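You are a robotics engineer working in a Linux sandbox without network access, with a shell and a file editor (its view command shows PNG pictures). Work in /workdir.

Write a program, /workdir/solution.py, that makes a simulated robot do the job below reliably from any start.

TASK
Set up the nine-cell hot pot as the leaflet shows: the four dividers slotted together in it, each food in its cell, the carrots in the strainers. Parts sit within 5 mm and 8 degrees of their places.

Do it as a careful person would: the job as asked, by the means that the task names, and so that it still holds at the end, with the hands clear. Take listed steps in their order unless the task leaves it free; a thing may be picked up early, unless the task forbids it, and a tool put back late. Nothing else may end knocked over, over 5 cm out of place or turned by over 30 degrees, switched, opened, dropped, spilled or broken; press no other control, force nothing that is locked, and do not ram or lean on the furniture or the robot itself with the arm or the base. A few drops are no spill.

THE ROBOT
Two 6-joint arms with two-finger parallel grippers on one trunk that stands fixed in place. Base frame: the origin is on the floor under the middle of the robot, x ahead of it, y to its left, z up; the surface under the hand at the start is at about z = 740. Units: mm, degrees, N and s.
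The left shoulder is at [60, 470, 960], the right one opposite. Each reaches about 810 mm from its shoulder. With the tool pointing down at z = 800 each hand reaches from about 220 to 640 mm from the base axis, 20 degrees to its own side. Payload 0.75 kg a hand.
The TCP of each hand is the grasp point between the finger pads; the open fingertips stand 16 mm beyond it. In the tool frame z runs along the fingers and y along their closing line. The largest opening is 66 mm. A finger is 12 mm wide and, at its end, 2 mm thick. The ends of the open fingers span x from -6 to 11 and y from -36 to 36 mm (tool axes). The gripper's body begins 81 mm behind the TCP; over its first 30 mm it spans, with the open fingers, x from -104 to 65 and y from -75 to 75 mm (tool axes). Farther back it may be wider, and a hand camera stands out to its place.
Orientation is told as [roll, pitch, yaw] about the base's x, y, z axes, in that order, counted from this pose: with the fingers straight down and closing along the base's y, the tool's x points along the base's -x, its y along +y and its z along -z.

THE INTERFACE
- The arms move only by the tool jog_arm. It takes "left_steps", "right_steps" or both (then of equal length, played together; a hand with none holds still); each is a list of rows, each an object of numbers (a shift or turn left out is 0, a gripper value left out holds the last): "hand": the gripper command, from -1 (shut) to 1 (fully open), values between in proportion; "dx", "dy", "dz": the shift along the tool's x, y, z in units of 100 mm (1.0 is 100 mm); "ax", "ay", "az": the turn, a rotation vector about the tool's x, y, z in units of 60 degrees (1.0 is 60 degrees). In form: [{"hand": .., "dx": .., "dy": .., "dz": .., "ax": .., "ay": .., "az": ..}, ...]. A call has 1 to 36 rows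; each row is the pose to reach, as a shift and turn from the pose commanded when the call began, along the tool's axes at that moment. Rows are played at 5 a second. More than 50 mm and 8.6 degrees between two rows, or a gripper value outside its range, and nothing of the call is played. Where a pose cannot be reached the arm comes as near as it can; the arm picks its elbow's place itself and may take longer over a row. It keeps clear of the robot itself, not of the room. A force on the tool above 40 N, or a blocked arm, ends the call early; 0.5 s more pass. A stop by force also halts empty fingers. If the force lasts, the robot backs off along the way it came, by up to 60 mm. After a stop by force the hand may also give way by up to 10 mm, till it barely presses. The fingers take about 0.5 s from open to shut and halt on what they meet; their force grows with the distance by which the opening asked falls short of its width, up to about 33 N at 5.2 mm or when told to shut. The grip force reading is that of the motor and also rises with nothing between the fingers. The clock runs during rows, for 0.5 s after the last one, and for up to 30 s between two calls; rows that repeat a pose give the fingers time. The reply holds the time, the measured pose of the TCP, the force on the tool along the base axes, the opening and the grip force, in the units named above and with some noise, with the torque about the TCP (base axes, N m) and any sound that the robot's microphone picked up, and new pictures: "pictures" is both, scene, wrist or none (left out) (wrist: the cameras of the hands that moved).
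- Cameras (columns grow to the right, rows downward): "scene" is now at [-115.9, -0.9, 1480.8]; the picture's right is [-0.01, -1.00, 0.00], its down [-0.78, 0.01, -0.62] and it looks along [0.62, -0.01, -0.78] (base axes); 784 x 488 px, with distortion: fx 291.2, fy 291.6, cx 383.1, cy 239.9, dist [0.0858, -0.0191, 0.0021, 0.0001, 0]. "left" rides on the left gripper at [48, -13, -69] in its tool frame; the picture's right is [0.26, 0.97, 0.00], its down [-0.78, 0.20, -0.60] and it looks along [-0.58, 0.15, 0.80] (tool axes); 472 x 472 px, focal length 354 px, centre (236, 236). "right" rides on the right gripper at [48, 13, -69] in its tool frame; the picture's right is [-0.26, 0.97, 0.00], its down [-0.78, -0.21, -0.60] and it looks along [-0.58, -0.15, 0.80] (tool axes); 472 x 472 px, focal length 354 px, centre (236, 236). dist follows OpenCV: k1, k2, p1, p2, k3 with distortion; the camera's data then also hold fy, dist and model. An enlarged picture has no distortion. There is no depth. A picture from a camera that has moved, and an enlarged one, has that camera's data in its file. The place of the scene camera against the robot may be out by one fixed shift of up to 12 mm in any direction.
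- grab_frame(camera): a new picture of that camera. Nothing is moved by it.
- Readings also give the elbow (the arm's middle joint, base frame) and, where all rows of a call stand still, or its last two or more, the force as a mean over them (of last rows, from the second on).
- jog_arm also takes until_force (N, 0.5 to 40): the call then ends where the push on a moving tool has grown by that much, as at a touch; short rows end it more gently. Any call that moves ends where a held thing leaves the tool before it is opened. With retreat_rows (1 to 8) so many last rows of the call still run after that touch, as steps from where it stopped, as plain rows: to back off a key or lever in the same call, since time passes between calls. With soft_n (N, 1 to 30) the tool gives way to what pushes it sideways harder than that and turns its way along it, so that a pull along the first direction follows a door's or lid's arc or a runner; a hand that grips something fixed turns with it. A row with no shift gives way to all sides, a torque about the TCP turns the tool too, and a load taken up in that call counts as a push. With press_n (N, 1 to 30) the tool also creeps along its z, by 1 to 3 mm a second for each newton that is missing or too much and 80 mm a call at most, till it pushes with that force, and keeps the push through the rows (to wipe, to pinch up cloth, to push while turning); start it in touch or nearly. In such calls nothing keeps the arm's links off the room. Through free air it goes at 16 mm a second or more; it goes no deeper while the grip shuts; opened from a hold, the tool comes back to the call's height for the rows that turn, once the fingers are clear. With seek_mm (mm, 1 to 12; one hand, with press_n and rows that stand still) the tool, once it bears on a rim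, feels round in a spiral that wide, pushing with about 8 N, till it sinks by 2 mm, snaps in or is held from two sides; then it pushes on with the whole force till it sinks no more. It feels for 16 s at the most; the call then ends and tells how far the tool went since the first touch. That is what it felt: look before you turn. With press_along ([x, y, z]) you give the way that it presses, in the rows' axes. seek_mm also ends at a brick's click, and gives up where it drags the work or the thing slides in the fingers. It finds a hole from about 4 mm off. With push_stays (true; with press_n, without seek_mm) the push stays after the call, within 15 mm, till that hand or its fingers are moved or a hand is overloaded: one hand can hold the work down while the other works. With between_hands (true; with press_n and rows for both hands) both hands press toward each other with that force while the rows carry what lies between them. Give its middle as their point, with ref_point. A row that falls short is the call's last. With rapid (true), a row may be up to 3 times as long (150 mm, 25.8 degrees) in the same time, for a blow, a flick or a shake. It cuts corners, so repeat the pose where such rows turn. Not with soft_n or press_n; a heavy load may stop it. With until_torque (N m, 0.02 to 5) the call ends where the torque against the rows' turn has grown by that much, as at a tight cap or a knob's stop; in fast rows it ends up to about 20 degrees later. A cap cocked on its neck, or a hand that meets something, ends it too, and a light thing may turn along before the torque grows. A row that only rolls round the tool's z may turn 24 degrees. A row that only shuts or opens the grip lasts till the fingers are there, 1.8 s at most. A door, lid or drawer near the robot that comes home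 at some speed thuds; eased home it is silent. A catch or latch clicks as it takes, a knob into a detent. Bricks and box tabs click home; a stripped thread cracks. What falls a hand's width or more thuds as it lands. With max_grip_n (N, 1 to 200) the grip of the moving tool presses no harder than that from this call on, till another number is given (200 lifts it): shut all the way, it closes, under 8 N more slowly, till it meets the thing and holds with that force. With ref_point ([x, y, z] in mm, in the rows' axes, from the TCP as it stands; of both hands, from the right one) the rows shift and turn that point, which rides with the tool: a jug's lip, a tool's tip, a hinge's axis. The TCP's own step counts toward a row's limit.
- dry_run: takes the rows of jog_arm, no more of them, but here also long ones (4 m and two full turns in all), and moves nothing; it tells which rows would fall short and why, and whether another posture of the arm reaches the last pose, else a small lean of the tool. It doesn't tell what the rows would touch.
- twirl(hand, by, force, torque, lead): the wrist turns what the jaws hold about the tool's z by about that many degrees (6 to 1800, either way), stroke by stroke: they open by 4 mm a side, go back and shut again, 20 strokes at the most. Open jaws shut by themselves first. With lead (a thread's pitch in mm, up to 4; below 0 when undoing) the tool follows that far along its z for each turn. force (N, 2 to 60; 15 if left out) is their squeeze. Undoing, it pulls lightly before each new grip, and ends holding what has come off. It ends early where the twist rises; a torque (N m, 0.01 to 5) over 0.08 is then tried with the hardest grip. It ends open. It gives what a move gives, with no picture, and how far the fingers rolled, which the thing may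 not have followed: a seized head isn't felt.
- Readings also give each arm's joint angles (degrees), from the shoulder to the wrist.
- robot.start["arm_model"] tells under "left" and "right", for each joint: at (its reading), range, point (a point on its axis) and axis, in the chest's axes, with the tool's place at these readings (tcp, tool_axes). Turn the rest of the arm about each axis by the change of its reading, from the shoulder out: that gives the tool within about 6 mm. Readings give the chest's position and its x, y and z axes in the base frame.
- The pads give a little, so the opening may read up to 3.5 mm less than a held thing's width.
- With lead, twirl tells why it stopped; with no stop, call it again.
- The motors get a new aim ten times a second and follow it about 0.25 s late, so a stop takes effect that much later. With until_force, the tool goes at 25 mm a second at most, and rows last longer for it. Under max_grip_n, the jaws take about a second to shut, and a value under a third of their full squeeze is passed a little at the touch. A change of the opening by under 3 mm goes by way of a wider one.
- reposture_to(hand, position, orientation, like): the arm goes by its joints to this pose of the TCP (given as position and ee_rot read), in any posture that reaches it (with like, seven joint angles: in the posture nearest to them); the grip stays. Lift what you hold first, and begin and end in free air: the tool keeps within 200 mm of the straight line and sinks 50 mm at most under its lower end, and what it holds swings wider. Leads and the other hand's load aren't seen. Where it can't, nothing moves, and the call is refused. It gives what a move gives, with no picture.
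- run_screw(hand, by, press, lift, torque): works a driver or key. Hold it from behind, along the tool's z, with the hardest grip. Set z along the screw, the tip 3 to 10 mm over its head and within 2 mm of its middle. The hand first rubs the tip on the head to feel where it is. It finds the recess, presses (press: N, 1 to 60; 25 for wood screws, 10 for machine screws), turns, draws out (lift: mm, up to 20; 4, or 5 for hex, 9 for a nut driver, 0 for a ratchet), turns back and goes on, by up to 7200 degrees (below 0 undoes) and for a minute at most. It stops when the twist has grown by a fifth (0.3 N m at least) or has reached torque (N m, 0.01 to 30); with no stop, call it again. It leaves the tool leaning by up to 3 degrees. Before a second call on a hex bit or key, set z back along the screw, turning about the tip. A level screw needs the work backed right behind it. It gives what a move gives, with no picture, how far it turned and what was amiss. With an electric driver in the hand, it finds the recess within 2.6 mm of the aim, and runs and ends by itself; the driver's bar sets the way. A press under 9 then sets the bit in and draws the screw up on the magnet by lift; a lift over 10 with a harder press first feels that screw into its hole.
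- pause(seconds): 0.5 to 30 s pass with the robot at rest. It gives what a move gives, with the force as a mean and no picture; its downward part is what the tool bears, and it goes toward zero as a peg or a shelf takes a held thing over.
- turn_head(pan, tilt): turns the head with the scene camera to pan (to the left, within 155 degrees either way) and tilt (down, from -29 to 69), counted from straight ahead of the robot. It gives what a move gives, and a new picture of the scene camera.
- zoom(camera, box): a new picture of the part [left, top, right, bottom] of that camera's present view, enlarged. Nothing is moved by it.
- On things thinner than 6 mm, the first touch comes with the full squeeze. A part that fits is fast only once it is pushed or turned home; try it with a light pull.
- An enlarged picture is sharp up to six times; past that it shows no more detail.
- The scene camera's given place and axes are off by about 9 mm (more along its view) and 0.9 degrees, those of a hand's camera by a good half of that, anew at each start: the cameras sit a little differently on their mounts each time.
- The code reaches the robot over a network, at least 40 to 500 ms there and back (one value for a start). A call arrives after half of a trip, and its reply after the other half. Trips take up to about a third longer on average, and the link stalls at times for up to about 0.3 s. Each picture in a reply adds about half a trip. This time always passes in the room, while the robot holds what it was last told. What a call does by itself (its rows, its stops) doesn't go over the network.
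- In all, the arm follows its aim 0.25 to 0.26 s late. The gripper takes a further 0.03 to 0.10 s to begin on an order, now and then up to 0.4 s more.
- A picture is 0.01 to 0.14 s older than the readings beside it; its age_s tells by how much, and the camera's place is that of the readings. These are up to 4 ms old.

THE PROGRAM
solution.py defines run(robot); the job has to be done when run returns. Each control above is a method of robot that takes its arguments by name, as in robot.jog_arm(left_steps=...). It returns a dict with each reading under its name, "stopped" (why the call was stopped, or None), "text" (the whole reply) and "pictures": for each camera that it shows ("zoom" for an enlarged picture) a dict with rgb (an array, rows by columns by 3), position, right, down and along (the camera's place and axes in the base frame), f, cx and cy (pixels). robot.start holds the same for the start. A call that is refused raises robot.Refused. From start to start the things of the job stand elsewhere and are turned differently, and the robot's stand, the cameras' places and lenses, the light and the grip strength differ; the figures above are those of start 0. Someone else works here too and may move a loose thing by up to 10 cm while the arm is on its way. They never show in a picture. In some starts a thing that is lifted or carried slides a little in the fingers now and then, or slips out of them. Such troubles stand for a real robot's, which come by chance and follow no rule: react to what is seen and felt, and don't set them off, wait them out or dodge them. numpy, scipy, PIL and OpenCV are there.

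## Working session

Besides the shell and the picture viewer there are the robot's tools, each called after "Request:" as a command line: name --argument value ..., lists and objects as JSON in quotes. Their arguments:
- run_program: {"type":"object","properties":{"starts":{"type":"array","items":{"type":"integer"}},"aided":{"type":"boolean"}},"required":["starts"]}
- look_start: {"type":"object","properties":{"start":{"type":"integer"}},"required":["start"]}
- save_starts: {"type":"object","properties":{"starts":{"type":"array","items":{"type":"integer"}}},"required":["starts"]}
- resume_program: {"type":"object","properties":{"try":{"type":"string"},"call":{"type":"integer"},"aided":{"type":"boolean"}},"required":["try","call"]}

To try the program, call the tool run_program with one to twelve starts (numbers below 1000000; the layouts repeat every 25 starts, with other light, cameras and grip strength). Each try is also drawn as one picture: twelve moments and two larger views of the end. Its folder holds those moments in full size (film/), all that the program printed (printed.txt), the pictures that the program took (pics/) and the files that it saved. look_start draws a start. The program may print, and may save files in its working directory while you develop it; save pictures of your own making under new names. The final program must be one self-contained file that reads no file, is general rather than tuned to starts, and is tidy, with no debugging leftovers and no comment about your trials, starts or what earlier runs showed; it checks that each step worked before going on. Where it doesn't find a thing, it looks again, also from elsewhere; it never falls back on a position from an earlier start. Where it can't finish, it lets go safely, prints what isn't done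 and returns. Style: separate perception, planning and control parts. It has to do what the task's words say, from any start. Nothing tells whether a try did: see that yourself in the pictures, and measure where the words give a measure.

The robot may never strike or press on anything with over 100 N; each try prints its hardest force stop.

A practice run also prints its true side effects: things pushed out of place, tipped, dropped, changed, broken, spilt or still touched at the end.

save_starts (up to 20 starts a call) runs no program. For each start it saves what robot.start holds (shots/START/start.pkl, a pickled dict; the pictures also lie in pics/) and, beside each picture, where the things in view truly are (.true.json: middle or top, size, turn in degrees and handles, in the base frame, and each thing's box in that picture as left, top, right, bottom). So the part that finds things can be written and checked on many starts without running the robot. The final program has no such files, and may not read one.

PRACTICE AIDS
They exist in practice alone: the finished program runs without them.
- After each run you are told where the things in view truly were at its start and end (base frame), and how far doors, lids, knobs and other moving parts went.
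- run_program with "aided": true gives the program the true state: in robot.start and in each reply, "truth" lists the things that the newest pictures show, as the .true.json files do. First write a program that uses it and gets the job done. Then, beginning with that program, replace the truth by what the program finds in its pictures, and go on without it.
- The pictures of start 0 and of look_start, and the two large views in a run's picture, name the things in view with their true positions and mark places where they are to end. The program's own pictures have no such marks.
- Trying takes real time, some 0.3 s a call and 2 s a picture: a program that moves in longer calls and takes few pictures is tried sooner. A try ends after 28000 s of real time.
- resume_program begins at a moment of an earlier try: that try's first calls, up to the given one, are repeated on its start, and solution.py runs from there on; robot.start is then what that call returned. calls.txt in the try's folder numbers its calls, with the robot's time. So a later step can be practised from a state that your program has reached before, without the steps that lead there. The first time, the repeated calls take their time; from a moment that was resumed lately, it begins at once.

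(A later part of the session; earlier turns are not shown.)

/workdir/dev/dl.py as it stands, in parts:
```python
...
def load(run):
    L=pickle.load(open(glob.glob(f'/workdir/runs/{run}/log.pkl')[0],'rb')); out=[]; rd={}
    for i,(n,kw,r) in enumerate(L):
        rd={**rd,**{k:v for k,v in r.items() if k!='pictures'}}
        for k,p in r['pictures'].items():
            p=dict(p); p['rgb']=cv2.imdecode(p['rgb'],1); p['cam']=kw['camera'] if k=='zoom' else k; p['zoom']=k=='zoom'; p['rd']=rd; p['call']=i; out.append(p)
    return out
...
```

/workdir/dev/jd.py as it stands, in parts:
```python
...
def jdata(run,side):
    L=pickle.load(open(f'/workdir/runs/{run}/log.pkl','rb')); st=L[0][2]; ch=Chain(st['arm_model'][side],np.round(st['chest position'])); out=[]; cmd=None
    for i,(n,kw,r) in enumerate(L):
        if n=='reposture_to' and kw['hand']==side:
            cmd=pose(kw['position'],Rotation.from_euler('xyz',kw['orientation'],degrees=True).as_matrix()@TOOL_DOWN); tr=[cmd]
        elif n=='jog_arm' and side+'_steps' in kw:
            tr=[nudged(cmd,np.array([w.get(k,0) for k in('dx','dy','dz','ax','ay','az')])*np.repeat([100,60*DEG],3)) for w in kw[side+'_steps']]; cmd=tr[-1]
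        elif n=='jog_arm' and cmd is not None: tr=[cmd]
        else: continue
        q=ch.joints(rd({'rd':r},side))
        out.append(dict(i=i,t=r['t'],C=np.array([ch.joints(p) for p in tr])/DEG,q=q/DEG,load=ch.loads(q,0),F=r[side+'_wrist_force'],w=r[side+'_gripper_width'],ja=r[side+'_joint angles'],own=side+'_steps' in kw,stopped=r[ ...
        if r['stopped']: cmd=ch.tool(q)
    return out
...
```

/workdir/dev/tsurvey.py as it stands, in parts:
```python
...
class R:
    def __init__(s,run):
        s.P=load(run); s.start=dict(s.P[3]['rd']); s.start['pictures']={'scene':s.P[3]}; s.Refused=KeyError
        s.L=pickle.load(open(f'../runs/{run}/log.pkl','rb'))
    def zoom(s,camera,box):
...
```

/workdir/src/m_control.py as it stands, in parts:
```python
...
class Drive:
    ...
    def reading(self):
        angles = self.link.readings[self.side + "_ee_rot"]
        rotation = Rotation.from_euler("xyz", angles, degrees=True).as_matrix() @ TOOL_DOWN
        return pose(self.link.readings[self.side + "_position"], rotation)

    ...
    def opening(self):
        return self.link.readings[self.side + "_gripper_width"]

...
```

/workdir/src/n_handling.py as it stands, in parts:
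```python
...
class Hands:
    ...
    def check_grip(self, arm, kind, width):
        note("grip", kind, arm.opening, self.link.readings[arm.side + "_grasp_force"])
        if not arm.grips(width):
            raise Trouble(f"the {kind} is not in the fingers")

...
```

```bash
cd /workdir/dev && python -c "
import pickle
L=pickle.load(open('../runs/014_start1/log.pkl','rb'))
for i,(n,kw,r) in enumerate(L):
    if r.get('truth'): T=r['truth']; k=i
print(k,len(L))
for t in T[:20]: print({a:b for a,b in t.items() if a!='box'})
"; for s in 1 2 3 4 5; do echo == $s; grep -v "^      " ../runs/014_start$s/notes.txt | grep "TROUBLE\|put \|missing\|held" | cut -c1-150 | awk '{$2="";print}' | grep -v "drop 0.00"; done
```

```text
389 390
{'name': 'square pot', 'centre': [568.0, 27.0, 772.0], 'size': [291.0, 234.0, 64.0], 'yaw': -85.0, 'tilt': 0, 'foot_top_z': [740.0, 804.0]}
{'name': 'slotted divider', 'centre': [605.0, 30.0, 771.0], 'size': [225.0, 2.0, 54.0], 'yaw': -85.0, 'tilt': 0, 'foot_top_z': [744.0, 798.0]}
{'name': 'slotted divider', 'centre': [529.0, 24.0, 771.0], 'size': [225.0, 2.0, 54.0], 'yaw': -85.0, 'tilt': 0, 'foot_top_z': [744.0, 798.0]}
{'name': 'slotted divider', 'centre': [570.0, -10.0, 771.0], 'size': [225.0, 2.0, 54.0], 'yaw': 5.0, 'tilt': 180, 'foot_top_z': [744.0, 798.0]}
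{'name': 'slotted divider', 'centre': [563.0, 64.0, 771.0], 'size': [225.0, 2.0, 54.0], 'yaw': 5.0, 'tilt': 180, 'foot_top_z': [744.0, 798.0]}
{'name': 'strainer', 'centre': [575.0, -50.0, 794.0], 'size': [64.0, 59.0, 100.0], 'yaw': -86.0, 'tilt': 0, 'foot_top_z': [744.0, 844.0]}
{'name': 'strainer', 'centre': [560.0, 103.0, 794.0], 'size': [64.0, 59.0, 100.0], 'yaw': 94.0, 'tilt': 0, 'foot_top_z': [744.0, 844.0]}
{'name': 'corn round', 'centre': [638.0, 109.0, 756.0], 'size': [43.0, 43.0, 25.0], 'yaw': -93.0, 'tilt': 0, 'foot_top_z': [744.0, 769.0]}
{'name': 'corn round', 'centre': [498.0, -56.0, 756.0], 'size': [43.0, 43.0, 25.0], 'yaw': -80.0, 'tilt': 0, 'foot_top_z': [744.0, 769.0]}
{'name': 'tofu cube', 'centre': [492.0, 21.0, 761.0], 'size': [34.0, 34.0, 34.0], 'yaw': -85.0, 'tilt': 0, 'foot_top_z': [744.0, 778.0]}
{'name': 'tofu cube', 'centre': [643.0, 34.0, 761.0], 'size': [34.0, 34.0, 34.0], 'yaw': -85.0, 'tilt': 0, 'foot_top_z': [744.0, 778.0]}
{'name': 'shiitake mushroom', 'centre': [486.0, 97.0, 756.0], 'size': [45.0, 45.0, 24.0], 'yaw': -85.0, 'tilt': 0, 'foot_top_z': [744.0, 768.0]}
{'name': 'shiitake mushroom', 'centre': [650.0, -42.0, 756.0], 'size': [45.0, 45.0, 24.0], 'yaw': -85.0, 'tilt': 0, 'foot_top_z': [744.0, 768.0]}
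{'name': 'carrot round', 'centre': [574.0, -49.0, 760.0], 'size': [39.0, 39.0, 24.0], 'yaw': -90.0, 'tilt': 0, 'foot_top_z': [748.0, 772.0]}
{'name': 'carrot round', 'centre': [561.0, 106.0, 767.0], 'size': [39.0, 39.0, 24.0], 'yaw': -6.0, 'tilt': 90, 'foot_top_z': [741.0, 794.0]}
{'name': 'soup base block', 'centre': [567.0, 27.0, 757.0], 'size': [40.0, 40.0, 26.0], 'yaw': -86.0, 'tilt': 0, 'foot_top_z': [744.0, 770.0]}
== 1
15  missing []
52  missing []
74  held lower divider Fit(q0.47 s37 n1.1) [-0.6 1.0 -1.5 0.4 -0.6 0.2]
91  held lower divider Fit(q0.63 s43 n0.5) [0.8 -0.1 -0.2 0.3 -0.1 0.1]
109  held upper divider Fit(q0.61 s51 n1.2) [-0.5 0.1 -3.4 0.2 -0.1 0.2]
128  held upper divider Fit(q0.61 s57 n1.1) [-1.1 -0.4 -2.7 0.1 -0.2 0.2]
146  held strainer Fit(q0.70 s21 n0.6) [0.2 0.1 1.1 -0.1 -0.7 0.3]
163  held strainer Fit(q0.66 s23 n0.5) [-0.5 0.0 -0.5 -0.3 -0.9 0.2]
183  held strainer Fit(q0.58 s22 n0.7) [-1.3 -0.1 -0.1 -0.4 -0.3 0.1]
200  held tofu Fit(q0.79 s19 n1.1) [-1.8 -0.0 2.3 -0.1 1.3 0.1]
217  held tofu Fit(q0.81 s18 n1.2) [0.5 0.0 3.6 -0.1 -0.0 -0.0]
236  held corn Fit(q0.58 s18 n0.6) [0.9 -0.1 -0.1 -0.3 1.0 0.0]
236  put corn drop 19.62
252  held corn Fit(q0.54 s18 n0.3) [-0.4 -0.0 -0.9 0.0 0.0 -0.0]
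252  put corn drop 15.98
268  held soup Fit(q0.74 s17 n0.4) [-0.8 -0.1 -0.7 -0.0 -0.2 -0.0]
268  put soup drop 8.77
284  held carrot Fit(q0.47 s13 n4.1) [2.0 0.2 10.8 0.1 6.2 -0.0]
287  held carrot Fit(q0.73 s20 n4.5) [-6.1 -0.3 2.6 -0.2 11.7 0.0]
288  TROUBLE the move was stopped: stopped in row 9 (right hand): the held thing left the tool; the commanded pose is now the measured one
294  missing []
302  held carrot Fit(q0.83 s21 n0.4) [0.5 0.0 1.1 -0.1 -0.2 -0.0]
302  put carrot drop 17.08
312  TROUBLE the mushroom is not where it was
317  missing []
325  held mushroom Fit(q0.69 s27 n0.7) [-0.4 0.0 -1.6 0.1 -0.7 0.3]
325  put mushroom drop 23.71
334  TROUBLE the mushroom does not stand where it was set down
338  missing []
344  TROUBLE the move was stopped: stopped in row 14 (right hand): the held thing left the tool; the commanded pose is now the measured one
350  missing []
358  held mushroom Fit(q0.70 s28 n0.8) [0.8 0.3 -1.9 0.2 -0.7 -0.0]
358  put mushroom drop 26.43
370  missing []
389  missing []
== 2
14  missing []
48  missing []
70  held lower divider Fit(q0.62 s49 n0.6) [-0.4 0.5 1.2 -0.0 0.2 -0.1]
87  held lower divider Fit(q0.69 s47 n0.7) [1.5 -0.2 -1.0 0.0 0.4 -0.3]
104  held upper divider Fit(q0.68 s54 n0.6) [-0.5 -0.4 -0.9 -0.2 0.1 -0.1]
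121  held upper divider Fit(q0.68 s59 n0.5) [-0.2 -0.1 -1.1 -0.3 0.2 -0.1]
138  held strainer Fit(q0.76 s31 n0.9) [-0.8 0.1 2.2 0.3 -0.3 -0.2]
153  held strainer Fit(q0.79 s29 n1.1) [1.3 0.0 -0.7 -0.2 -2.9 0.0]
171  held strainer Fit(q0.70 s26 n0.8) [0.6 0.0 2.2 0.0 -0.0 -0.1]
188  held tofu Fit(q0.85 s19 n0.8) [0.6 -0.1 2.2 0.0 -0.4 0.1]
205  held tofu Fit(q0.88 s21 n0.8) [0.8 -0.1 2.4 0.0 0.3 -0.1]
222  held corn Fit(q0.62 s21 n1.0) [1.6 0.2 -1.0 -0.0 2.1 0.0]
222  put corn drop 24.36
236  TROUBLE the move was stopped: stopped in row 10 (right hand): the held thing left the tool; the commanded pose is now the measured one
242  missing []
250  held corn Fit(q0.63 s21 n0.2) [0.2 0.0 0.3 -0.0 0.4 0.0]
250  put corn drop 12.81
266  held soup Fit(q0.83 s20 n0.2) [0.3 -0.1 0.5 0.0 -0.3 -0.1]
266  put soup drop 7.67
282  held carrot Fit(q0.84 s21 n0.6) [0.3 -0.1 -0.1 0.0 -1.7 -0.0]
282  put carrot drop 21.08
298  held carrot Fit(q0.83 s20 n1.5) [-2.1 -0.2 -3.3 -0.1 2.1 0.0]
298  put carrot drop 23.89
308  TROUBLE the mushroom is not where it was
314  missing []
322  held mushroom Fit(q0.73 s29 n0.7) [1.3 0.0 -1.4 -0.2 0.2 0.0]
322  put mushroom drop 25.73
330  TROUBLE the mushroom does not stand where it was set down
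334  missing []
342  held mushroom Fit(q0.78 s31 n1.0) [-0.2 0.1 -3.0 0.0 -0.7 0.1]
342  put mushroom drop 25.23
354  missing []
371  missing []
== 3
14  missing []
49  missing []
70  TROUBLE the pot is not where it was
79  missing []
83  held lower divider Fit(q0.71 s51 n0.9) [-0.2 -0.6 -1.8 0.2 -0.2 -0.0]
111  missing []
133  held lower divider Fit(q0.51 s40 n0.9) [0.6 0.5 -2.1 0.2 -0.3 -0.1]
151  held lower divider Fit(q0.65 s50 n1.0) [-0.1 -0.4 2.9 0.0 -0.1 -0.2]
169  held upper divider Fit(q0.66 s50 n0.9) [-1.7 -0.0 -2.1 -0.1 -0.1 0.0]
187  held upper divider Fit(q0.66 s55 n0.5) [-1.1 0.1 -1.0 -0.0 -0.4 -0.0]
206  held strainer Fit(q0.73 s35 n2.0) [-2.9 0.2 4.5 0.6 -0.2 0.2]
221  held strainer Fit(q0.75 s26 n0.3) [0.6 0.2 -0.3 0.1 -0.1 -0.0]
238  held strainer Fit(q0.69 s23 n1.0) [0.9 0.1 2.7 -0.0 -0.6 -0.1]
254  held tofu Fit(q0.85 s19 n0.7) [1.9 -0.1 0.5 -0.1 0.8 0.1]
272  held tofu Fit(q0.89 s20 n0.3) [-0.4 -0.1 0.3 -0.1 -0.1 0.1]
289  held corn Fit(q0.58 s19 n0.9) [2.0 0.4 -0.7 -0.2 1.5 0.0]
289  put corn drop 23.65
306  held corn Fit(q0.63 s20 n0.6) [1.7 0.1 0.3 0.0 0.8 -0.0]
306  put corn drop 12.79
323  held soup Fit(q0.82 s20 n1.7) [0.7 0.0 5.0 -0.1 -0.4 -0.1]
326  held soup Fit(q0.82 s20 n0.1) [0.0 -0.0 0.0 -0.1 -0.1 0.0]
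326  put soup drop 3.01
346  held carrot Fit(q0.83 s20 n0.7) [-0.5 0.0 -0.1 0.0 -2.1 -0.0]
346  put carrot drop 19.09
362  held carrot Fit(q0.82 s20 n0.8) [1.4 0.2 1.2 0.1 -1.4 0.0]
362  put carrot drop 15.59
379  held mushroom Fit(q0.75 s30 n1.0) [1.2 0.5 0.8 0.6 -0.5 0.1]
379  put mushroom drop 20.98
387  TROUBLE the mushroom does not stand where it was set down
391  missing []
401  held mushroom Fit(q0.78 s31 n1.1) [0.2 0.2 -3.1 -0.0 -0.8 0.1]
401  put mushroom drop 25.37
413  missing []
430  missing []
== 4
14  missing []
32  TROUBLE the pot is not where it was
39  missing []
57  missing []
79  held lower divider Fit(q0.58 s45 n0.8) [-0.6 0.7 -0.7 0.3 0.1 0.1]
97  held lower divider Fit(q0.68 s47 n0.4) [0.2 -0.0 -0.0 0.3 0.1 0.1]
116  held upper divider Fit(q0.68 s58 n0.6) [-1.2 -0.0 -1.2 0.2 0.2 0.0]
134  held upper divider Fit(q0.66 s61 n0.5) [0.7 0.2 0.8 0.0 0.0 0.2]
151  held strainer Fit(q0.73 s30 n0.8) [0.3 0.0 1.4 -0.5 -0.5 0.1]
166  held strainer Fit(q0.74 s26 n0.3) [0.4 0.1 -0.7 -0.1 -0.1 -0.1]
185  held strainer Fit(q0.66 s24 n0.3) [0.6 -0.0 0.6 -0.1 -0.1 -0.0]
202  held tofu Fit(q0.84 s20 n0.9) [1.7 -0.1 1.7 0.3 0.4 0.1]
219  held tofu Fit(q0.87 s20 n0.3) [-0.6 -0.1 -0.5 0.1 -0.2 0.1]
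236  held corn Fit(q0.64 s20 n0.6) [0.8 -0.0 0.7 -0.1 1.3 0.0]
236  put corn drop 19.10
252  held corn Fit(q0.56 s18 n0.6) [0.3 0.1 -1.5 0.2 -0.6 -0.0]
252  put corn drop 14.46
268  held soup Fit(q0.83 s20 n0.6) [-0.9 -0.1 -1.5 -0.1 -0.6 -0.1]
268  put soup drop 11.88
284  held carrot Fit(q0.83 s21 n1.1) [2.9 -0.0 1.0 0.0 -1.4 0.0]
284  put carrot drop 48.61
299  held carrot Fit(q0.81 s20 n0.6) [1.0 0.1 0.2 0.2 -1.3 -0.0]
299  put carrot drop 17.85
315  held mushroom Fit(q0.73 s29 n0.7) [1.0 0.1 -1.7 0.1 -0.3 0.2]
315  put mushroom drop 25.97
323  TROUBLE the mushroom does not stand where it was set down
327  missing []
335  held mushroom Fit(q0.76 s30 n1.0) [0.5 0.4 -2.5 0.3 -0.8 -0.0]
335  put mushroom drop 27.08
347  missing []
364  missing []
== 5
15  missing []
49  missing []
71  held lower divider Fit(q0.58 s45 n1.3) [-0.8 0.5 -3.1 0.4 -0.4 0.2]
88  held lower divider Fit(q0.67 s46 n0.6) [0.5 0.1 -0.8 0.3 -0.2 0.3]
107  held upper divider Fit(q0.65 s54 n1.1) [-0.8 0.0 -2.8 0.4 0.2 0.3]
125  held upper divider Fit(q0.67 s61 n1.4) [-2.3 0.1 -3.2 0.3 -0.3 0.1]
143  held strainer Fit(q0.73 s19 n0.6) [-0.4 0.1 1.2 -0.0 0.6 -0.3]
160  held strainer Fit(q0.76 s27 n0.6) [0.1 0.0 -1.1 -0.3 -0.2 0.2]
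178  held strainer Fit(q0.71 s24 n0.9) [0.9 -0.0 2.3 -0.2 0.0 0.0]
197  held tofu Fit(q0.83 s19 n0.8) [-1.0 -0.1 -1.7 0.1 -0.1 0.3]
214  held tofu Fit(q0.88 s21 n1.3) [1.9 -0.0 3.2 -0.2 -0.2 -0.3]
231  held corn Fit(q0.65 s22 n1.4) [1.7 0.0 3.8 -0.3 0.9 -0.0]
231  put corn drop 15.65
247  held corn Fit(q0.60 s19 n0.3) [-0.2 0.0 0.2 0.1 -0.7 0.0]
247  put corn drop 12.63
263  held soup Fit(q0.80 s18 n0.6) [-1.4 -0.1 -0.5 0.0 -0.6 -0.2]
263  put soup drop 10.69
271  TROUBLE the soup does not stand where it was set down
275  missing []
283  held carrot Fit(q0.84 s21 n0.6) [0.6 -0.1 -0.4 0.1 -1.5 -0.0]
283  put carrot drop 32.37
301  held carrot Fit(q0.84 s19 n0.9) [0.0 0.0 -2.3 -0.1 -1.2 -0.0]
301  put carrot drop 19.55
318  held mushroom Fit(q0.74 s29 n0.6) [0.4 0.2 -1.7 -0.1 -0.2 0.1]
318  put mushroom drop 23.92
326  TROUBLE the mushroom does not stand where it was set down
332  missing []
342  held mushroom Fit(q0.71 s28 n1.0) [1.0 0.1 -2.7 0.1 0.1 -0.0]
342  put mushroom drop 26.89
350  TROUBLE the mushroom does not stand where it was set down
356  missing []
356  TROUBLE there is no way to bring the mushroom at cell (+1, -1)
356  missing []
356  TROUBLE there is no way to bring the mushroom at cell (+1, -1)
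356  missing []
356  missing []
358  TROUBLE the pot is not where it was
```

```bash
cd /workdir/dev && cat > ev.py <<'EOF'
"""ev.py RUN a b: calls a..b with text and truth changes"""
import pickle,sys,numpy as np
run=sys.argv[1]; a,b=map(int,sys.argv[2:4])
L=pickle.load(open(f'../runs/{run}/log.pkl','rb')); N={}
for l in open(f'../runs/{run}/notes.txt'):
    if l[0]!=' ': N.setdefault(int(l.split()[0]),[]).append(' '.join(l.split()[2:]))
seen=[]
for i,(n,kw,r) in enumerate(L[:b+1]):
    if i>=a:
        print(i,n,{k:(len(v) if 'steps' in k else v) for k,v in kw.items()},'t',r.get('t'),[(r.get(s+'_gripper_width'),r.get(s+'_grasp_force'),r.get(s+'_wrist_force')) for s in('left','right') if s+'_steps' in kw],r['stopped'] or '',[l for l in r['text'].split('\n') if 'sound' in l or 'heard' in l or 'thud' in l] or '')
        for l in N.get(i,[])[:int(sys.argv[4]) if len(sys.argv)>4 else 4]: print('      #',l[:170])
    for t in r.get('truth') or []:
        if not any(t['name']==u['name'] and np.linalg.norm(np.subtract(t['centre'],u['centre']))<2.5 and abs(t['tilt']-u['tilt'])<3 for u in seen):
            seen.append(t)
            if i>=a: print('      TRUE',t['name'],t['centre'],t['yaw'],t['tilt'])
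EOF
python ev.py 014_start1 276 294; python ev.py 014_start1 310 324;  python ev.py 014_start1 339 350; python ev.py 014_start2 231 242
```

```text
276 grab_frame {'camera': 'right'} t None []  
      # bearings right Fit(q0.56 s124 n0.4) [0.3 0.0 -0.1 0.1 0.0 0.1]
      # standing soup Fit(q0.60 s20 n0.2) 0.26 [-0.6 -0.1 0.0 0.0 0.0 -0.1]
      # misfit the soup at cell (+0, +0) 0.12
      # move the carrot at cell (+0, +1) right 19.59 [576.4 -185.2 743.5 0.0 0.0 -2.2] [-0.3 -0.3 30.3 0.0 -15.0 45.0] [331.2 72.3 746.0 0.0 0.0 -0.1]
277 jog_arm {'right_steps': 16} t 599.1 [(59.8, 0.0, [-2.9, -0.8, 0.7])]  
      # go right [567.5 -193.4 817.3 0.0 -15.0 42.8] off [-2.7 -2.9 -3.2] 0.61
278 grab_frame {'camera': 'right'} t None []  
      # bearings right Fit(q0.85 s12 n0.5) [-0.1 -0.3 -0.1 0.1 -0.1 -0.1]
      # standing carrot Fit(q0.77 s26 n0.2) 0.82 [0.3 -0.3 0.0 0.0 0.0 0.0]
279 jog_arm {'right_steps': 12} t 602.4 [(55.1, 0.0, [-4.8, -3.2, 0.6])]  
      # go right [576.4 -185.7 773.8 0.0 -15.0 42.8] off [-0.8 -0.6 -1.2] 0.48
280 jog_arm {'right_steps': 6, 'max_grip_n': 8} t 604.2 [(37.8, 8.4, [3.6, 1.9, -0.1])]  
      # grip carrot 37.80 8.40
      TRUE carrot round [565.0, -192.0, 756.0] -89.0 1
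281 jog_arm {'right_steps': 9} t 606.6 [(37.8, 9.2, [0.3, -0.3, -2.5])]  
      # go right [576.6 -185.5 812.3 -0.0 -15.1 42.5] off [-1.3 -0.3 -4.8] 0.37
      # grip carrot 37.80 9.20
      TRUE carrot round [563.0, -192.0, 792.0] -88.0 0
282 jog_arm {'right_steps': 28} t 612.8 [(38.0, 5.6, [0.4, 1.3, 1.3])]  
      # go right [331.0 62.0 848.3 -0.0 -15.0 44.9] off [-0.8 0.6 0.2] 0.14
      TRUE carrot round [319.0, 56.0, 820.0] -79.0 17
283 zoom {'camera': 'scene', 'box': [284, 229, 486, 355]} t None []  
      # vessel pot Fit(q0.68 s64 n0.0) [-0.1 0.1 0.0 0.0 -0.0 -0.0]
      # grip carrot 38.00 5.60
284 grab_frame {'camera': 'right'} t None []  
      # bearings right Fit(q0.59 s57 n0.7) [-0.4 0.4 -0.1 0.1 0.1 0.0]
      # held carrot Fit(q0.47 s13 n4.1) [2.0 0.2 10.8 0.1 6.2 -0.0]
285 jog_arm {'right_steps': 8} t 615.6 [(38.0, 6.2, [3.8, 6.3, -1.7])]  
      # go right [329.8 60.4 859.1 0.1 -21.2 44.9] off [1.2 -0.4 -2.3] 0.16
      TRUE carrot round [321.0, 55.0, 828.0] -79.0 15
286 zoom {'camera': 'scene', 'box': [284, 229, 486, 355]} t None []  
      # vessel pot Fit(q0.68 s67 n0.0) [-0.1 0.0 0.0 0.0 -0.0 -0.0]
      # grip carrot 38.00 6.20
287 grab_frame {'camera': 'right'} t None []  
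      # bearings right Fit(q0.55 s54 n0.4) [0.2 0.3 -0.1 0.0 0.1 -0.0]
      # held carrot Fit(q0.73 s20 n4.5) [-6.1 -0.3 2.6 -0.2 11.7 0.0]
288 jog_arm {'right_steps': 10} t 618.5 [(27.8, 0.1, [-3.0, -4.7, 0.5])] stopped in row 9 (right hand): the held thing left the tool; the commanded pose is now the measured one 
      # TROUBLE the move was stopped: stopped in row 9 (right hand): the held thing left the tool; the commanded pose is now the measured one
      TRUE carrot round [320.0, 69.0, 767.0] -11.0 90
289 jog_arm {'right_steps': 25} t 624.1 [(0.1, 25.7, [-0.9, 0.9, -2.6])]  
      # go right [300.0 -480.0 1000.0 0.0 0.0 30.0] off [-0.0 0.7 -2.1] 0.48
290 reposture_to {'hand': 'right', 'position': [287.19382259659454, -484.8649646955157, 1002.6534888945754], 'orientation': [-1.4412552703526726, -2.240436127954447, 30.373734314656396], 'like': [-3.8, -25.4, 0.0, 126.7, 0.0, 77.1, -34.2]} t 624.9 []  
291 zoom {'camera': 'scene', 'box': [284, 229, 486, 355]} t None []  
      # vessel pot Fit(q0.72 s126 n0.0) [-0.0 0.1 0.0 0.0 -0.0 -0.0]
292 zoom {'camera': 'scene', 'box': [411, 198, 550, 285]} t None []  
      # vessel tray Fit(q0.72 s111 n0.0) [-0.0 0.0 0.0 0.0 0.0 0.0]
293 zoom {'camera': 'scene', 'box': [207, 187, 338, 268]} t None []  
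      # vessel rack Fit(q0.72 s27 n0.3) [-0.1 -1.0 0.0 0.0 0.0 0.0]
      # standing lower divider Fit(q0.61 s31 n0.4) 1 [-0.7 -0.1 -0.1 -0.0 -0.0 -0.0]
      # standing lower divider Fit(q0.63 s38 n0.4) 1 [0.3 0.0 0.0 -0.1 0.0 0.1]
      # standing upper divider Fit(q0.61 s31 n0.7) 1 [0.1 0.4 0.0 0.2 0.0 -0.2]
294 zoom {'camera': 'scene', 'box': [127, 98, 599, 392]} t None []  
      # standing carrot Fit(q0.39 s6 n0.8) 0.35 [-2.7 1.8 0.0 0.0 0.0 0.0]
      # missing []
      # world
      # move the carrot at cell (+0, -1) right 19.54 [429.0 -321.8 743.5 0.0 0.0 -2.1] [4.1 4.1 28.9 -0.0 15.0 45.0] [331.0 -79.6 746.0 0.0 0.0 -0.1]
310 grab_frame {'camera': 'right'} t None []  
      # bearings right Fit(q0.59 s159 n0.2) [0.1 -0.1 0.1 -0.0 0.0 -0.0]
      # standing carrot Fit(q0.63 s18 n0.4) 1.00 [0.4 1.0 0.0 0.0 0.0 0.0]
      # misfit the carrot at cell (+0, -1) 0.21
      # move the mushroom at cell (-1, +1) right 22.43 [432.1 -250.8 743.5 0.0 0.0 -8.1] [2.0 2.0 24.0 0.0 0.0 45.0] [255.2 72.5 744.0 0.0 0.0 -0.1]
311 jog_arm {'right_steps': 15} t 662.8 [(60.2, 0.0, [0.7, 0.7, 0.4])]  
      # go right [434.3 -249.2 812.5 0.0 0.0 36.9] off [0.6 2.5 0.1] 0.35
      TRUE shiitake mushroom [437.0, -311.0, 756.0] -100.0 0
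312 grab_frame {'camera': 'right'} t None []  
      # bearings right Fit(q0.87 s18 n0.7) [-0.1 -0.2 0.6 0.0 0.0 -0.1]
      # standing mushroom Fit(q0.00 s0 n0.2) 0.00 [-0.3 0.4 0.0 0.0 0.0 -0.1]
      # TROUBLE the mushroom is not where it was
313 jog_arm {'right_steps': 16} t 666.9 [(60.2, 0.0, [0.0, -0.2, -1.6])]  
      # go right [300.0 -480.0 1000.0 0.0 0.0 30.0] off [0.6 1.1 0.4] 0.23
      TRUE shiitake mushroom [439.0, -318.0, 756.0] -100.0 0
314 zoom {'camera': 'scene', 'box': [284, 229, 486, 355]} t None []  
      # vessel pot Fit(q0.73 s126 n0.0) [0.0 0.0 0.0 0.0 -0.0 -0.0]
315 zoom {'camera': 'scene', 'box': [411, 198, 550, 285]} t None []  
      # vessel tray Fit(q0.53 s67 n0.0) [-0.0 -0.0 0.0 0.0 0.0 0.0]
316 zoom {'camera': 'scene', 'box': [207, 187, 338, 268]} t None []  
      # vessel rack Fit(q0.71 s27 n0.0) [0.0 0.0 0.0 0.0 0.0 0.0]
      # standing lower divider Fit(q0.60 s31 n0.1) 1 [-0.1 0.0 -0.0 -0.0 -0.0 -0.0]
      # standing lower divider Fit(q0.63 s38 n0.1) 1 [-0.0 0.0 -0.0 -0.0 0.0 0.0]
      # standing upper divider Fit(q0.63 s32 n0.3) 1 [0.3 0.0 0.1 0.1 -0.0 -0.0]
317 zoom {'camera': 'scene', 'box': [127, 98, 599, 392]} t None []  
      # standing mushroom Fit(q0.62 s22 n2.8) 0.67 [-1.9 -11.0 0.0 0.0 0.0 -7.8]
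      # missing []
      # world
      # move the mushroom at cell (-1, +1) right 22.45 [453.7 -310.9 743.5 0.0 0.0 -10.0] [2.0 2.0 24.0 0.0 0.0 45.0] [255.2 72.5 744.0 0.0 0.0 -0.1]
318 jog_arm {'right_steps': 15} t 673.3 [(60.2, 0.1, [-4.0, -2.4, 1.4])]  
      # go right [456.0 -309.3 812.5 0.0 0.0 35.0] off [-1.1 -0.4 -0.0] 0.37
319 grab_frame {'camera': 'right'} t None []  
      # bearings right Fit(q0.77 s34 n0.5) [-0.1 -0.2 -0.1 0.1 -0.0 0.1]
      # standing mushroom Fit(q0.60 s28 n0.1) 0.74 [-0.2 0.0 0.0 0.0 0.0 -0.1]
320 jog_arm {'right_steps': 12} t 676.6 [(60.2, 0.2, [0.8, 0.3, 1.3])]  
      # go right [455.8 -309.3 767.5 0.0 0.0 34.9] off [0.7 0.1 -0.4] 0.22
321 jog_arm {'right_steps': 6, 'max_grip_n': 8} t 678.4 [(41.6, 7.1, [0.9, -0.1, 0.1])]  
      # grip mushroom 41.60 7.10
322 jog_arm {'right_steps': 9} t 680.8 [(41.6, 6.8, [0.5, 0.8, -3.0])]  
      # go right [456.1 -309.6 807.2 -0.1 0.2 35.3] off [0.1 0.4 -0.1] 0.14
      # grip mushroom 41.60 6.80
      TRUE shiitake mushroom [440.0, -318.0, 796.0] -100.0 0
323 jog_arm {'right_steps': 32} t 687.8 [(41.6, 6.6, [0.9, 0.7, 1.7])]  
      # go right [257.2 74.5 840.6 -0.0 0.0 44.9] off [-2.3 1.2 0.9] 0.31
      TRUE shiitake mushroom [242.0, 68.0, 830.0] -91.0 1
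324 zoom {'camera': 'scene', 'box': [284, 229, 486, 355]} t None []  
      # vessel pot Fit(q0.72 s35 n0.0) [-0.0 -0.1 0.0 0.0 -0.0 -0.0]
      # grip mushroom 41.60 6.60
339 jog_arm {'right_steps': 18} t 716.7 [(60.9, 0.2, [-5.5, -1.5, 0.8])]  
      # go right [573.1 -325.2 812.5 0.0 0.0 50.9] off [-1.5 -1.4 -0.8] 0.28
340 grab_frame {'camera': 'right'} t None []  
      # bearings right Fit(q0.85 s16 n0.7) [-0.1 -0.4 -0.3 0.1 0.0 -0.1]
      # standing mushroom Fit(q0.59 s28 n0.1) 0.70 [0.0 0.2 0.0 0.0 0.0 -0.0]
341 jog_arm {'right_steps': 12} t 720.0 [(60.9, 0.1, [-0.6, 0.3, 0.5])]  
      # go right [573.1 -325.0 767.5 0.0 0.0 50.8] off [-0.2 -0.7 -1.3] 0.37
342 jog_arm {'right_steps': 6, 'max_grip_n': 8} t 721.8 [(42.0, 7.2, [1.9, -0.1, -0.2])]  
      # grip mushroom 42.00 7.20
343 jog_arm {'right_steps': 9} t 724.2 [(42.0, 6.7, [-0.2, 0.3, -2.9])]  
      # go right [573.9 -325.5 806.4 0.1 0.1 50.7] off [0.3 -0.1 -1.6] 0.14
      # grip mushroom 42.00 6.70
      TRUE shiitake mushroom [558.0, -336.0, 794.0] -85.0 1
344 jog_arm {'right_steps': 21} t 727.5 [(31.8, 0.0, [0.2, -0.9, -0.4])] stopped in row 14 (right hand): the held thing left the tool; the commanded pose is now the measured one 
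      # TROUBLE the move was stopped: stopped in row 14 (right hand): the held thing left the tool; the commanded pose is now the measured one
      TRUE shiitake mushroom [477.0, -214.0, 756.0] -88.0 0
345 jog_arm {'right_steps': 18} t 731.8 [(0.0, 12.0, [2.8, 1.1, 0.5])]  
      # go right [300.0 -480.0 1000.0 0.0 0.0 30.0] off [3.4 -1.5 1.3] 0.42
346 reposture_to {'hand': 'right', 'position': [290.6386882696292, -487.2414201622926, 1006.3718337591135], 'orientation': [-1.58221167736432, -2.480431859556274, 30.56778072007225], 'like': [-4.3, -25.0, 0.0, 125.7, 0.0, 77.5, -34.8]} t 732.6 []  
347 zoom {'camera': 'scene', 'box': [284, 229, 486, 355]} t None []  
      # vessel pot Fit(q0.73 s126 n0.0) [0.0 -0.0 0.0 0.0 -0.0 -0.0]
348 zoom {'camera': 'scene', 'box': [411, 199, 549, 285]} t None []  
      # vessel tray Fit(q0.78 s47 n0.0) [0.0 0.0 0.0 0.0 0.0 -0.0]
349 zoom {'camera': 'scene', 'box': [207, 187, 338, 268]} t None []  
      # vessel rack Fit(q0.72 s27 n0.0) [0.0 -0.0 0.0 0.0 0.0 -0.0]
      # standing lower divider Fit(q0.58 s31 n0.0) 1 [-0.0 0.0 -0.0 0.0 0.0 0.0]
      # standing lower divider Fit(q0.62 s38 n0.0) 1 [0.0 0.0 -0.0 0.0 0.0 0.0]
      # standing upper divider Fit(q0.62 s31 n0.1) 1 [0.3 -0.0 0.1 0.0 -0.0 0.0]
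350 zoom {'camera': 'scene', 'box': [127, 98, 599, 392]} t None []  
      # standing mushroom Fit(q0.68 s16 n1.6) 0.57 [0.4 -6.1 0.0 0.0 0.0 4.7]
      # missing []
      # world
      # move the mushroom at cell (+1, -1) right 22.11 [490.2 -206.2 743.5 0.0 0.0 2.6] [2.0 2.0 24.0 0.0 0.0 45.0] [407.0 -79.7 744.0 0.0 0.0 -0.1]
231 grab_frame {'camera': 'right'} t None []  
      # bearings right Fit(q0.68 s54 n0.4) [-0.2 0.1 0.0 0.0 0.1 0.1]
      # standing corn Fit(q0.57 s12 n1.5) 0.68 [2.4 3.6 0.0 0.0 0.0 0.0]
      # misfit the corn at cell (+1, +1) 0.88
      # move the corn at cell (-1, -1) right 13.02 [525.7 -332.7 743.5 0.0 0.0 -0.6] [2.0 2.0 31.0 0.0 0.0 45.0] [254.2 -83.1 744.0 -0.0 0.0 0.0]
232 jog_arm {'right_steps': 20} t 527.5 [(59.9, 0.1, [0.5, -0.1, 1.2])]  
      # go right [527.7 -330.8 819.5 0.0 0.0 44.4] off [1.1 0.3 1.5] 0.25
233 grab_frame {'camera': 'right'} t None []  
      # bearings right Fit(q0.67 s56 n0.7) [0.1 -0.6 0.2 0.0 0.0 -0.1]
      # standing corn Fit(q0.72 s27 n0.1) 0.85 [0.2 -0.0 0.0 0.0 0.0 0.0]
234 jog_arm {'right_steps': 12} t 531.0 [(59.9, 0.1, [0.4, 0.7, 1.1])]  
      # go right [528.0 -330.8 774.5 0.0 0.0 44.4] off [0.2 -0.2 1.5] 0.26
235 jog_arm {'right_steps': 6, 'max_grip_n': 8} t 532.8 [(42.3, 7.8, [1.8, 0.1, 0.1])]  
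      # grip corn 42.30 7.80
236 jog_arm {'right_steps': 10} t 535.6 [(25.1, 0.2, [-1.0, -0.5, -0.6])] stopped in row 10 (right hand): the held thing left the tool; the commanded pose is now the measured one 
      # TROUBLE the move was stopped: stopped in row 10 (right hand): the held thing left the tool; the commanded pose is now the measured one
237 jog_arm {'right_steps': 16} t 539.5 [(0.0, 15.6, [3.4, 0.3, 0.2])]  
      # go right [300.0 -480.0 1000.0 0.0 0.0 30.0] off [-0.4 0.8 -0.0] 0.41
238 reposture_to {'hand': 'right', 'position': [307.39809684086663, -468.17532672439984, 1005.5084322215332], 'orientation': [0.15173657618217193, -1.1609170738118109, 30.715677110243625], 'like': [-0.1, -20.3, 0.0, 122.2, 0.7, 78.3, -31.0]} t 540.4 []  
239 zoom {'camera': 'scene', 'box': [297, 230, 476, 341]} t None []  
      # vessel pot Fit(q0.73 s126 n0.0) [0.0 0.1 0.0 -0.0 0.0 0.0]
240 zoom {'camera': 'scene', 'box': [403, 194, 534, 276]} t None []  
      # vessel tray Fit(q0.75 s145 n0.0) [-0.0 -0.0 0.0 0.0 0.0 0.0]
241 zoom {'camera': 'scene', 'box': [224, 203, 355, 284]} t None []  
      # vessel rack Fit(q0.64 s24 n0.2) [-0.5 0.4 0.0 0.0 0.0 -0.0]
      # standing lower divider Fit(q0.63 s37 n0.6) 1 [0.0 -1.1 -0.1 -0.0 0.0 -0.1]
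      # standing lower divider Fit(q0.62 s30 n0.3) 1 [-0.2 -0.5 0.0 0.0 0.0 -0.1]
      # standing upper divider Fit(q0.63 s32 n0.8) 1 [-0.0 0.0 -0.0 0.3 -0.0 -0.1]
242 zoom {'camera': 'scene', 'box': [161, 117, 571, 372]} t None []  
      # standing corn Fit(q0.79 s23 n2.6) 0.88 [7.2 -7.3 0.0 0.0 0.0 0.0]
      # missing []
      # world
      # move the corn at cell (-1, -1) right 13.02 [525.1 -333.4 743.5 0.0 0.0 -0.6] [2.0 2.0 31.0 0.0 0.0 45.0] [254.2 -83.0 744.0 -0.0 0.0 0.0]
```

```bash
cd /workdir/dev && python ev.py 014_start5 270 271;  python ev.py 014_start5 325 333 30 | grep -v "divider\|strainer\|tofu\|corn\|carrot"; python ev.py 014_start5 356 358 1
```

```text
270 jog_arm {'right_steps': 2} t 573.4 [(65.7, 0.1, [0.0, -3.4, -0.5])]  
271 grab_frame {'camera': 'right'} t None []  
      # bearings right Fit(q0.69 s173 n0.6) [0.2 -0.3 -0.4 0.1 0.0 -0.1]
      # standing soup Fit(q0.70 s22 n0.1) 0.18 [0.3 0.2 0.0 0.0 -0.0 0.1]
      # TROUBLE the soup does not stand where it was set down
325 jog_arm {'right_steps': 2} t 688.4 [(65.9, 0.0, [-0.2, -0.7, -1.0])]  
326 grab_frame {'camera': 'right'} t None []  
      # bearings right Fit(q0.63 s127 n0.6) [0.3 -0.1 -0.3 0.1 -0.1 -0.0]
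      # standing mushroom Fit(q0.76 s31 n0.5) 0.03 [-0.1 -1.6 0.0 0.0 -0.0 0.5]
      # TROUBLE the mushroom does not stand where it was set down
327 jog_arm {'right_steps': 25} t 694.4 [(65.9, 0.0, [-0.7, 1.1, -1.4])]  
      # go right [300.0 -480.0 1000.0 0.0 0.0 30.0] off [0.4 1.2 -2.3] 0.61
328 zoom {'camera': 'scene', 'box': [286, 229, 485, 353]} t None []  
      # vessel pot Fit(q0.66 s115 n0.0) [-0.0 -0.0 0.0 0.0 0.0 0.0]
329 zoom {'camera': 'scene', 'box': [407, 193, 544, 278]} t None []  
      # vessel tray Fit(q0.70 s64 n0.0) [-0.0 -0.0 0.0 0.0 0.0 0.0]
330 zoom {'camera': 'scene', 'box': [210, 186, 340, 268]} t None []  
      # vessel rack Fit(q0.66 s25 n0.0) [0.1 0.0 0.0 0.0 0.0 -0.0]
      # standing soup Fit(q0.72 s12 n0.0) 0.77 [-0.0 -0.0 0.0 0.0 -0.0 0.0]
      # standing mushroom Fit(q0.63 s20 n0.0) 0.71 [-0.0 0.0 0.0 0.0 0.0 0.0]
      # standing mushroom Fit(q0.75 s18 n0.8) 0.11 [-0.1 -1.6 0.0 0.0 -0.0 0.6]
331 zoom {'camera': 'scene', 'box': [129, 99, 598, 390]} t None []  
332 zoom {'camera': 'scene', 'box': [312, 125, 442, 207]} t None []  
      # standing mushroom Fit(q0.52 s14 n0.6) 0.43 [-2.3 -0.6 0.0 0.0 0.0 -0.1]
      # missing []
      # world
      # move the mushroom at cell (-1, +1) right 22.57 [592.0 -315.6 743.5 0.0 0.0 9.5] [2.0 2.0 24.0 0.0 0.0 45.0] [256.6 72.0 744.0 -0.0 0.0 -0.1]
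333 jog_arm {'right_steps': 18} t 701.7 [(62.5, 0.0, [-4.3, -0.5, 1.4])]  
      # go right [593.6 -313.3 812.5 0.0 0.0 54.5] off [-0.1 -1.5 -1.0] 0.18
356 zoom {'camera': 'scene', 'box': [129, 99, 598, 390]} t None []  
      # standing mushroom Fit(q0.42 s12 n0.1) 0.44 [0.2 -0.3 0.0 0.0 0.0 0.6]
357 jog_arm {'left_steps': 19} t 751.1 [(23.9, 0.0, [-1.4, 4.4, 0.4])]  
      # go left [261.4 111.5 845.0 -0.0 0.0 -0.1] off [-0.1 0.4 0.0] 0.06
358 grab_frame {'camera': 'left'} t None []  
      # bearings left Fit(q0.47 s67 n1.2) [-0.2 0.5 0.2 0.4 0.1 -0.0]
```

```bash
cd /workdir/dev && cat > puts.py <<'EOF'
"""puts.py RUNGLOB: true offsets in the pot frame before/after each release"""
import pickle,sys,glob,re,numpy as np
np.set_printoptions(precision=1,suppress=True)
NAME={'tofu':'tofu cube','soup':'soup base block','corn':'corn round','carrot':'carrot round','mushroom':'shiitake mushroom','strainer':'strainer'}
rows=[]
for d in sorted(glob.glob('../runs/'+sys.argv[1])):
    L=pickle.load(open(d+'/log.pkl','rb')); notes=[l.split() for l in open(d+'/notes.txt') if l[0]!=' ']
    for n in notes:
        if n[2]=='put' and n[3] in NAME:
            i=int(n[0]); j=next((k for k in range(i+1,min(i+22,len(L))) if L[k][0]=='jog_arm' and any('hand' in v[0] for a,v in L[k][1].items() if 'steps' in a)),None)
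            if j is None: continue
            def get(k):
                T=L[k][2]['truth']; pot=[t for t in T if t['name']=='square pot'][0]; side='right' if 'right_steps' in L[j][1] else 'left'
                t=min((t for t in T if t['name']==NAME[n[3]]),key=lambda t:np.linalg.norm(np.subtract(t['centre'],L[j][2][side+'_position'])[:2]))
                z=(complex(*t['centre'][:2])-complex(*pot['centre'][:2])-2.5*(n[3]=='strainer')*np.exp(1j*np.radians(t['yaw'])))*np.exp(-1j*np.radians(pot['yaw']+90)); c=np.round([z.real/76,z.imag/76])
                return c,np.r_[z.real-c[0]*76,z.imag-c[1]*76,t['centre'][2]-t['size'][2]/2-744,t['tilt']]
            k=j-1
            while not L[k][2].get('truth'): k-=1
            try: c,a=get(k); _,b=get(j)
            except Exception as e: continue
            off=[' '.join(m[m.index('off')+1:-1]) for m in notes if m[2]=='go' and i<int(m[0])<j][-1]
            if abs(c).max()<=1: rows.append((n[3],tuple(c+0),d[8:],j,a,b,off))
for r in sorted(rows,key=lambda r:r[:3]): print('%-9s%+d%+d %s %d'%(r[0],*r[1],r[2],r[3]),'before',r[4],'moved',(r[5]-r[4])[:2],'end %.1f'%np.hypot(*r[5][:2]),'believed',r[6])
EOF
python puts.py '014*'
```

```text
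carrot   +0-1 014_start0 305 before [ 2.  1. 20.  2.] moved [ 0. -1.] end 2.0 believed [0.6 -0.1 0.3]
carrot   +0-1 014_start1 307 before [ 0.  0. 19.  0.] moved [0. 0.] end 0.0 believed [0.2 0.2 0.0]
carrot   +0-1 014_start2 303 before [ 1.  0. 28.  2.] moved [0. 3.] end 3.2 believed [0.2 -0.2 0.9]
carrot   +0-1 014_start3 368 before [ 0.  2. 20.  1.] moved [1. 1.] end 3.2 believed [0.6 1.8 1.0]
carrot   +0-1 014_start4 304 before [ 1.  1. 21.  1.] moved [0. 0.] end 1.4 believed [0.8 0.6 0.1]
carrot   +0-1 014_start5 307 before [-1.  0. 22.  1.] moved [ 0. -1.] end 1.4 believed [-0.3 0.2 -0.3]
carrot   +0+1 014_start0 287 before [ 0.  0. 55.  2.] moved [0. 0.] end 0.0 believed [1.1 0.0 1.5]
carrot   +0+1 014_start2 287 before [ 0.  1. 27.  2.] moved [0. 0.] end 1.0 believed [0.2 0.5 3.3]
carrot   +0+1 014_start3 351 before [ 1.  2. 30.  2.] moved [0. 0.] end 2.2 believed [0.7 1.6 7.3]
carrot   +0+1 014_start4 288 before [-1.  1. 52.  2.] moved [0. 1.] end 2.2 believed [-0.8 1.4 0.7]
carrot   +0+1 014_start5 289 before [ 0.  0. 35.  2.] moved [0. 0.] end 0.0 believed [-0.2 0.5 -0.3]
corn     -1-1 014_start0 253 before [ 1.   1.  15.5  0. ] moved [0. 0.] end 1.4 believed [0.3 0.2 -0.8]
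corn     -1-1 014_start1 257 before [-1.  -1.  14.5  0. ] moved [0. 1.] end 1.0 believed [-0.8 -1.6 -0.9]
corn     -1-1 014_start2 255 before [ 1.   0.  12.5  0. ] moved [0. 0.] end 1.0 believed [-0.4 0.0 -0.4]
corn     -1-1 014_start3 312 before [ 1.   1.  12.5  0. ] moved [0. 0.] end 1.4 believed [0.4 0.7 0.3]
corn     -1-1 014_start4 257 before [ 0.   0.  13.5  0. ] moved [0. 0.] end 0.0 believed [0.6 -0.2 -0.8]
corn     -1-1 014_start5 252 before [ 0.   1.  12.5  1. ] moved [0. 0.] end 1.0 believed [-0.2 0.4 0.0]
corn     +1+1 014_start0 237 before [-1.   1.  22.5  1. ] moved [1. 1.] end 2.0 believed [-0.1 0.3 0.6]
corn     +1+1 014_start1 241 before [ 1.  -1.  17.5  1. ] moved [0. 1.] end 1.0 believed [0.1 -0.1 -1.6]
corn     +1+1 014_start2 228 before [ 2.   4.  28.5  3. ] moved [0. 0.] end 4.5 believed [2.2 2.4 4.7]
corn     +1+1 014_start3 295 before [ 2.   0.  25.5  1. ] moved [0. 1.] end 2.2 believed [0.9 0.4 2.1]
corn     +1+1 014_start4 241 before [-2.  -2.  19.5  0. ] moved [0. 1.] end 2.2 believed [-1.9 -1.5 -0.8]
corn     +1+1 014_start5 236 before [ 0.  -1.  15.5  0. ] moved [0. 0.] end 1.0 believed [-0.3 -0.4 0.4]
mushroom -1+1 014_start0 322 before [-1.  0. 25.  0.] moved [0. 0.] end 1.0 believed [-0.4 -0.5 0.4]
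mushroom -1+1 014_start1 331 before [ 1.  1. 21.  0.] moved [0. 0.] end 1.4 believed [0.1 0.0 -1.4]
mushroom -1+1 014_start2 327 before [ 0.  1. 26.  0.] moved [0. 0.] end 1.0 believed [-0.4 1.1 1.9]
mushroom -1+1 014_start3 384 before [ 1.  1. 18.  1.] moved [0. 0.] end 1.4 believed [-0.1 -0.1 -1.3]
mushroom -1+1 014_start4 320 before [ 1.  2. 25.  0.] moved [0. 0.] end 2.2 believed [0.5 0.8 0.8]
mushroom -1+1 014_start5 323 before [ 0. -2. 20.  1.] moved [0. 0.] end 2.0 believed [-0.4 -1.1 1.0]
mushroom -1+1 014_start5 347 before [ 1.  0. 26.  0.] moved [1. 3.] end 3.6 believed [0.4 0.3 -0.4]
mushroom +1-1 014_start0 345 before [ 2.  2. 27.  1.] moved [0. 1.] end 3.6 believed [0.6 0.9 0.3]
mushroom +1-1 014_start1 363 before [ 0.  1. 25.  1.] moved [ 0. -1.] end 0.0 believed [0.1 0.7 -0.4]
mushroom +1-1 014_start2 347 before [ 1.  0. 22.  1.] moved [0. 0.] end 1.0 believed [-0.6 -0.8 -1.9]
mushroom +1-1 014_start3 406 before [ 1.  2. 26.  1.] moved [0. 0.] end 2.2 believed [0.9 1.9 2.2]
mushroom +1-1 014_start4 340 before [ 0.  0. 25.  1.] moved [0. 0.] end 0.0 believed [0.1 0.2 -0.3]
soup     +0+0 014_start0 272 before [ 1.  0. 10.  0.] moved [0. 0.] end 1.0 believed [0.6 0.4 0.2]
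soup     +0+0 014_start1 273 before [-1.  0.  8.  0.] moved [0. 0.] end 1.0 believed [-0.7 -0.2 -0.8]
soup     +0+0 014_start2 271 before [-1.  0.  9.  1.] moved [1. 0.] end 0.0 believed [-0.0 0.4 1.1]
soup     +0+0 014_start3 334 before [1. 2. 4. 0.] moved [0. 0.] end 2.2 believed [0.5 1.9 1.4]
soup     +0+0 014_start4 273 before [-1. -1. 11.  1.] moved [0. 0.] end 1.4 believed [-0.2 -1.3 -1.8]
soup     +0+0 014_start5 268 before [ 0.  0. 12.  0.] moved [0. 0.] end 0.0 believed [0.0 0.5 1.4]
strainer +0-1 014_start0 186 before [1.  2.5 0.  1. ] moved [0. 1.] end 3.6 believed [-0.4 1.4 0.3]
strainer +0-1 014_start1 189 before [1.  0.5 0.  0. ] moved [0. 1.] end 1.8 believed [0.3 0.6 0.4]
strainer +0-1 014_start2 177 before [1.  2.5 1.  1. ] moved [-1.  0.] end 2.5 believed [-0.5 1.8 0.9]
strainer +0-1 014_start3 243 before [-0.   1.5  0.   0. ] moved [0. 0.] end 1.5 believed [-0.4 1.5 0.5]
strainer +0-1 014_start4 191 before [-0.   0.5  0.   0. ] moved [0. 0.] end 0.5 believed [-0.4 0.3 0.2]
strainer +0-1 014_start5 184 before [-1.   0.5  0.   0. ] moved [0. 0.] end 1.1 believed [-0.4 0.5 0.6]
strainer +0+1 014_start0 166 before [-0.   1.5  1.   0. ] moved [0. 0.] end 1.5 believed [0.2 1.0 0.7]
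strainer +0+1 014_start1 171 before [-0.  -0.5  0.   1. ] moved [-1. -1.] end 1.8 believed [-1.0 -0.8 0.2]
strainer +0+1 014_start2 160 before [1.  0.5 0.  0. ] moved [ 0. -1.] end 1.1 believed [0.9 0.2 0.1]
strainer +0+1 014_start3 227 before [ 1.  -1.5  0.   1. ] moved [ 0. -1.] end 2.7 believed [-0.1 -1.0 0.4]
strainer +0+1 014_start4 172 before [ 1.  -0.5  0.   1. ] moved [0. 0.] end 1.1 believed [-0.0 -0.1 0.2]
strainer +0+1 014_start5 166 before [-0.   0.5  2.   1. ] moved [ 0. -1.] end 0.5 believed [-0.7 0.0 2.2]
tofu     -1+0 014_start0 219 before [0. 2. 0. 0.] moved [1. 0.] end 2.2 believed [-0.0 1.6 0.9]
tofu     -1+0 014_start1 224 before [0. 1. 0. 0.] moved [0. 0.] end 1.0 believed [-0.4 -0.1 0.0]
tofu     -1+0 014_start2 211 before [-1.  0.  0.  0.] moved [0. 0.] end 1.0 believed [-0.4 0.5 0.1]
tofu     -1+0 014_start3 278 before [0. 2. 2. 0.] moved [0. 0.] end 2.0 believed [0.5 0.9 1.5]
tofu     -1+0 014_start4 225 before [0. 1. 0. 1.] moved [0. 0.] end 1.0 believed [0.7 0.0 -0.1]
tofu     -1+0 014_start5 220 before [ 0. -1.  1.  0.] moved [0. 0.] end 1.0 believed [0.2 -0.5 1.0]
tofu     +1+0 014_start0 202 before [0. 3. 0. 1.] moved [0. 0.] end 3.0 believed [-0.1 0.7 0.4]
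tofu     +1+0 014_start1 206 before [-1.  0.  1.  1.] moved [0. 0.] end 1.0 believed [-0.5 0.3 1.3]
tofu     +1+0 014_start2 194 before [0. 1. 0. 0.] moved [0. 0.] end 1.0 believed [0.1 0.4 -0.3]
tofu     +1+0 014_start3 261 before [-1. -1.  0.  1.] moved [0. 0.] end 1.4 believed [0.2 -0.3 0.1]
tofu     +1+0 014_start4 208 before [-1. -1.  0.  1.] moved [0. 0.] end 1.4 believed [-0.3 -0.8 -0.2]
tofu     +1+0 014_start5 203 before [0. 0. 1. 0.] moved [0. 0.] end 0.0 believed [0.5 0.0 1.1]
```

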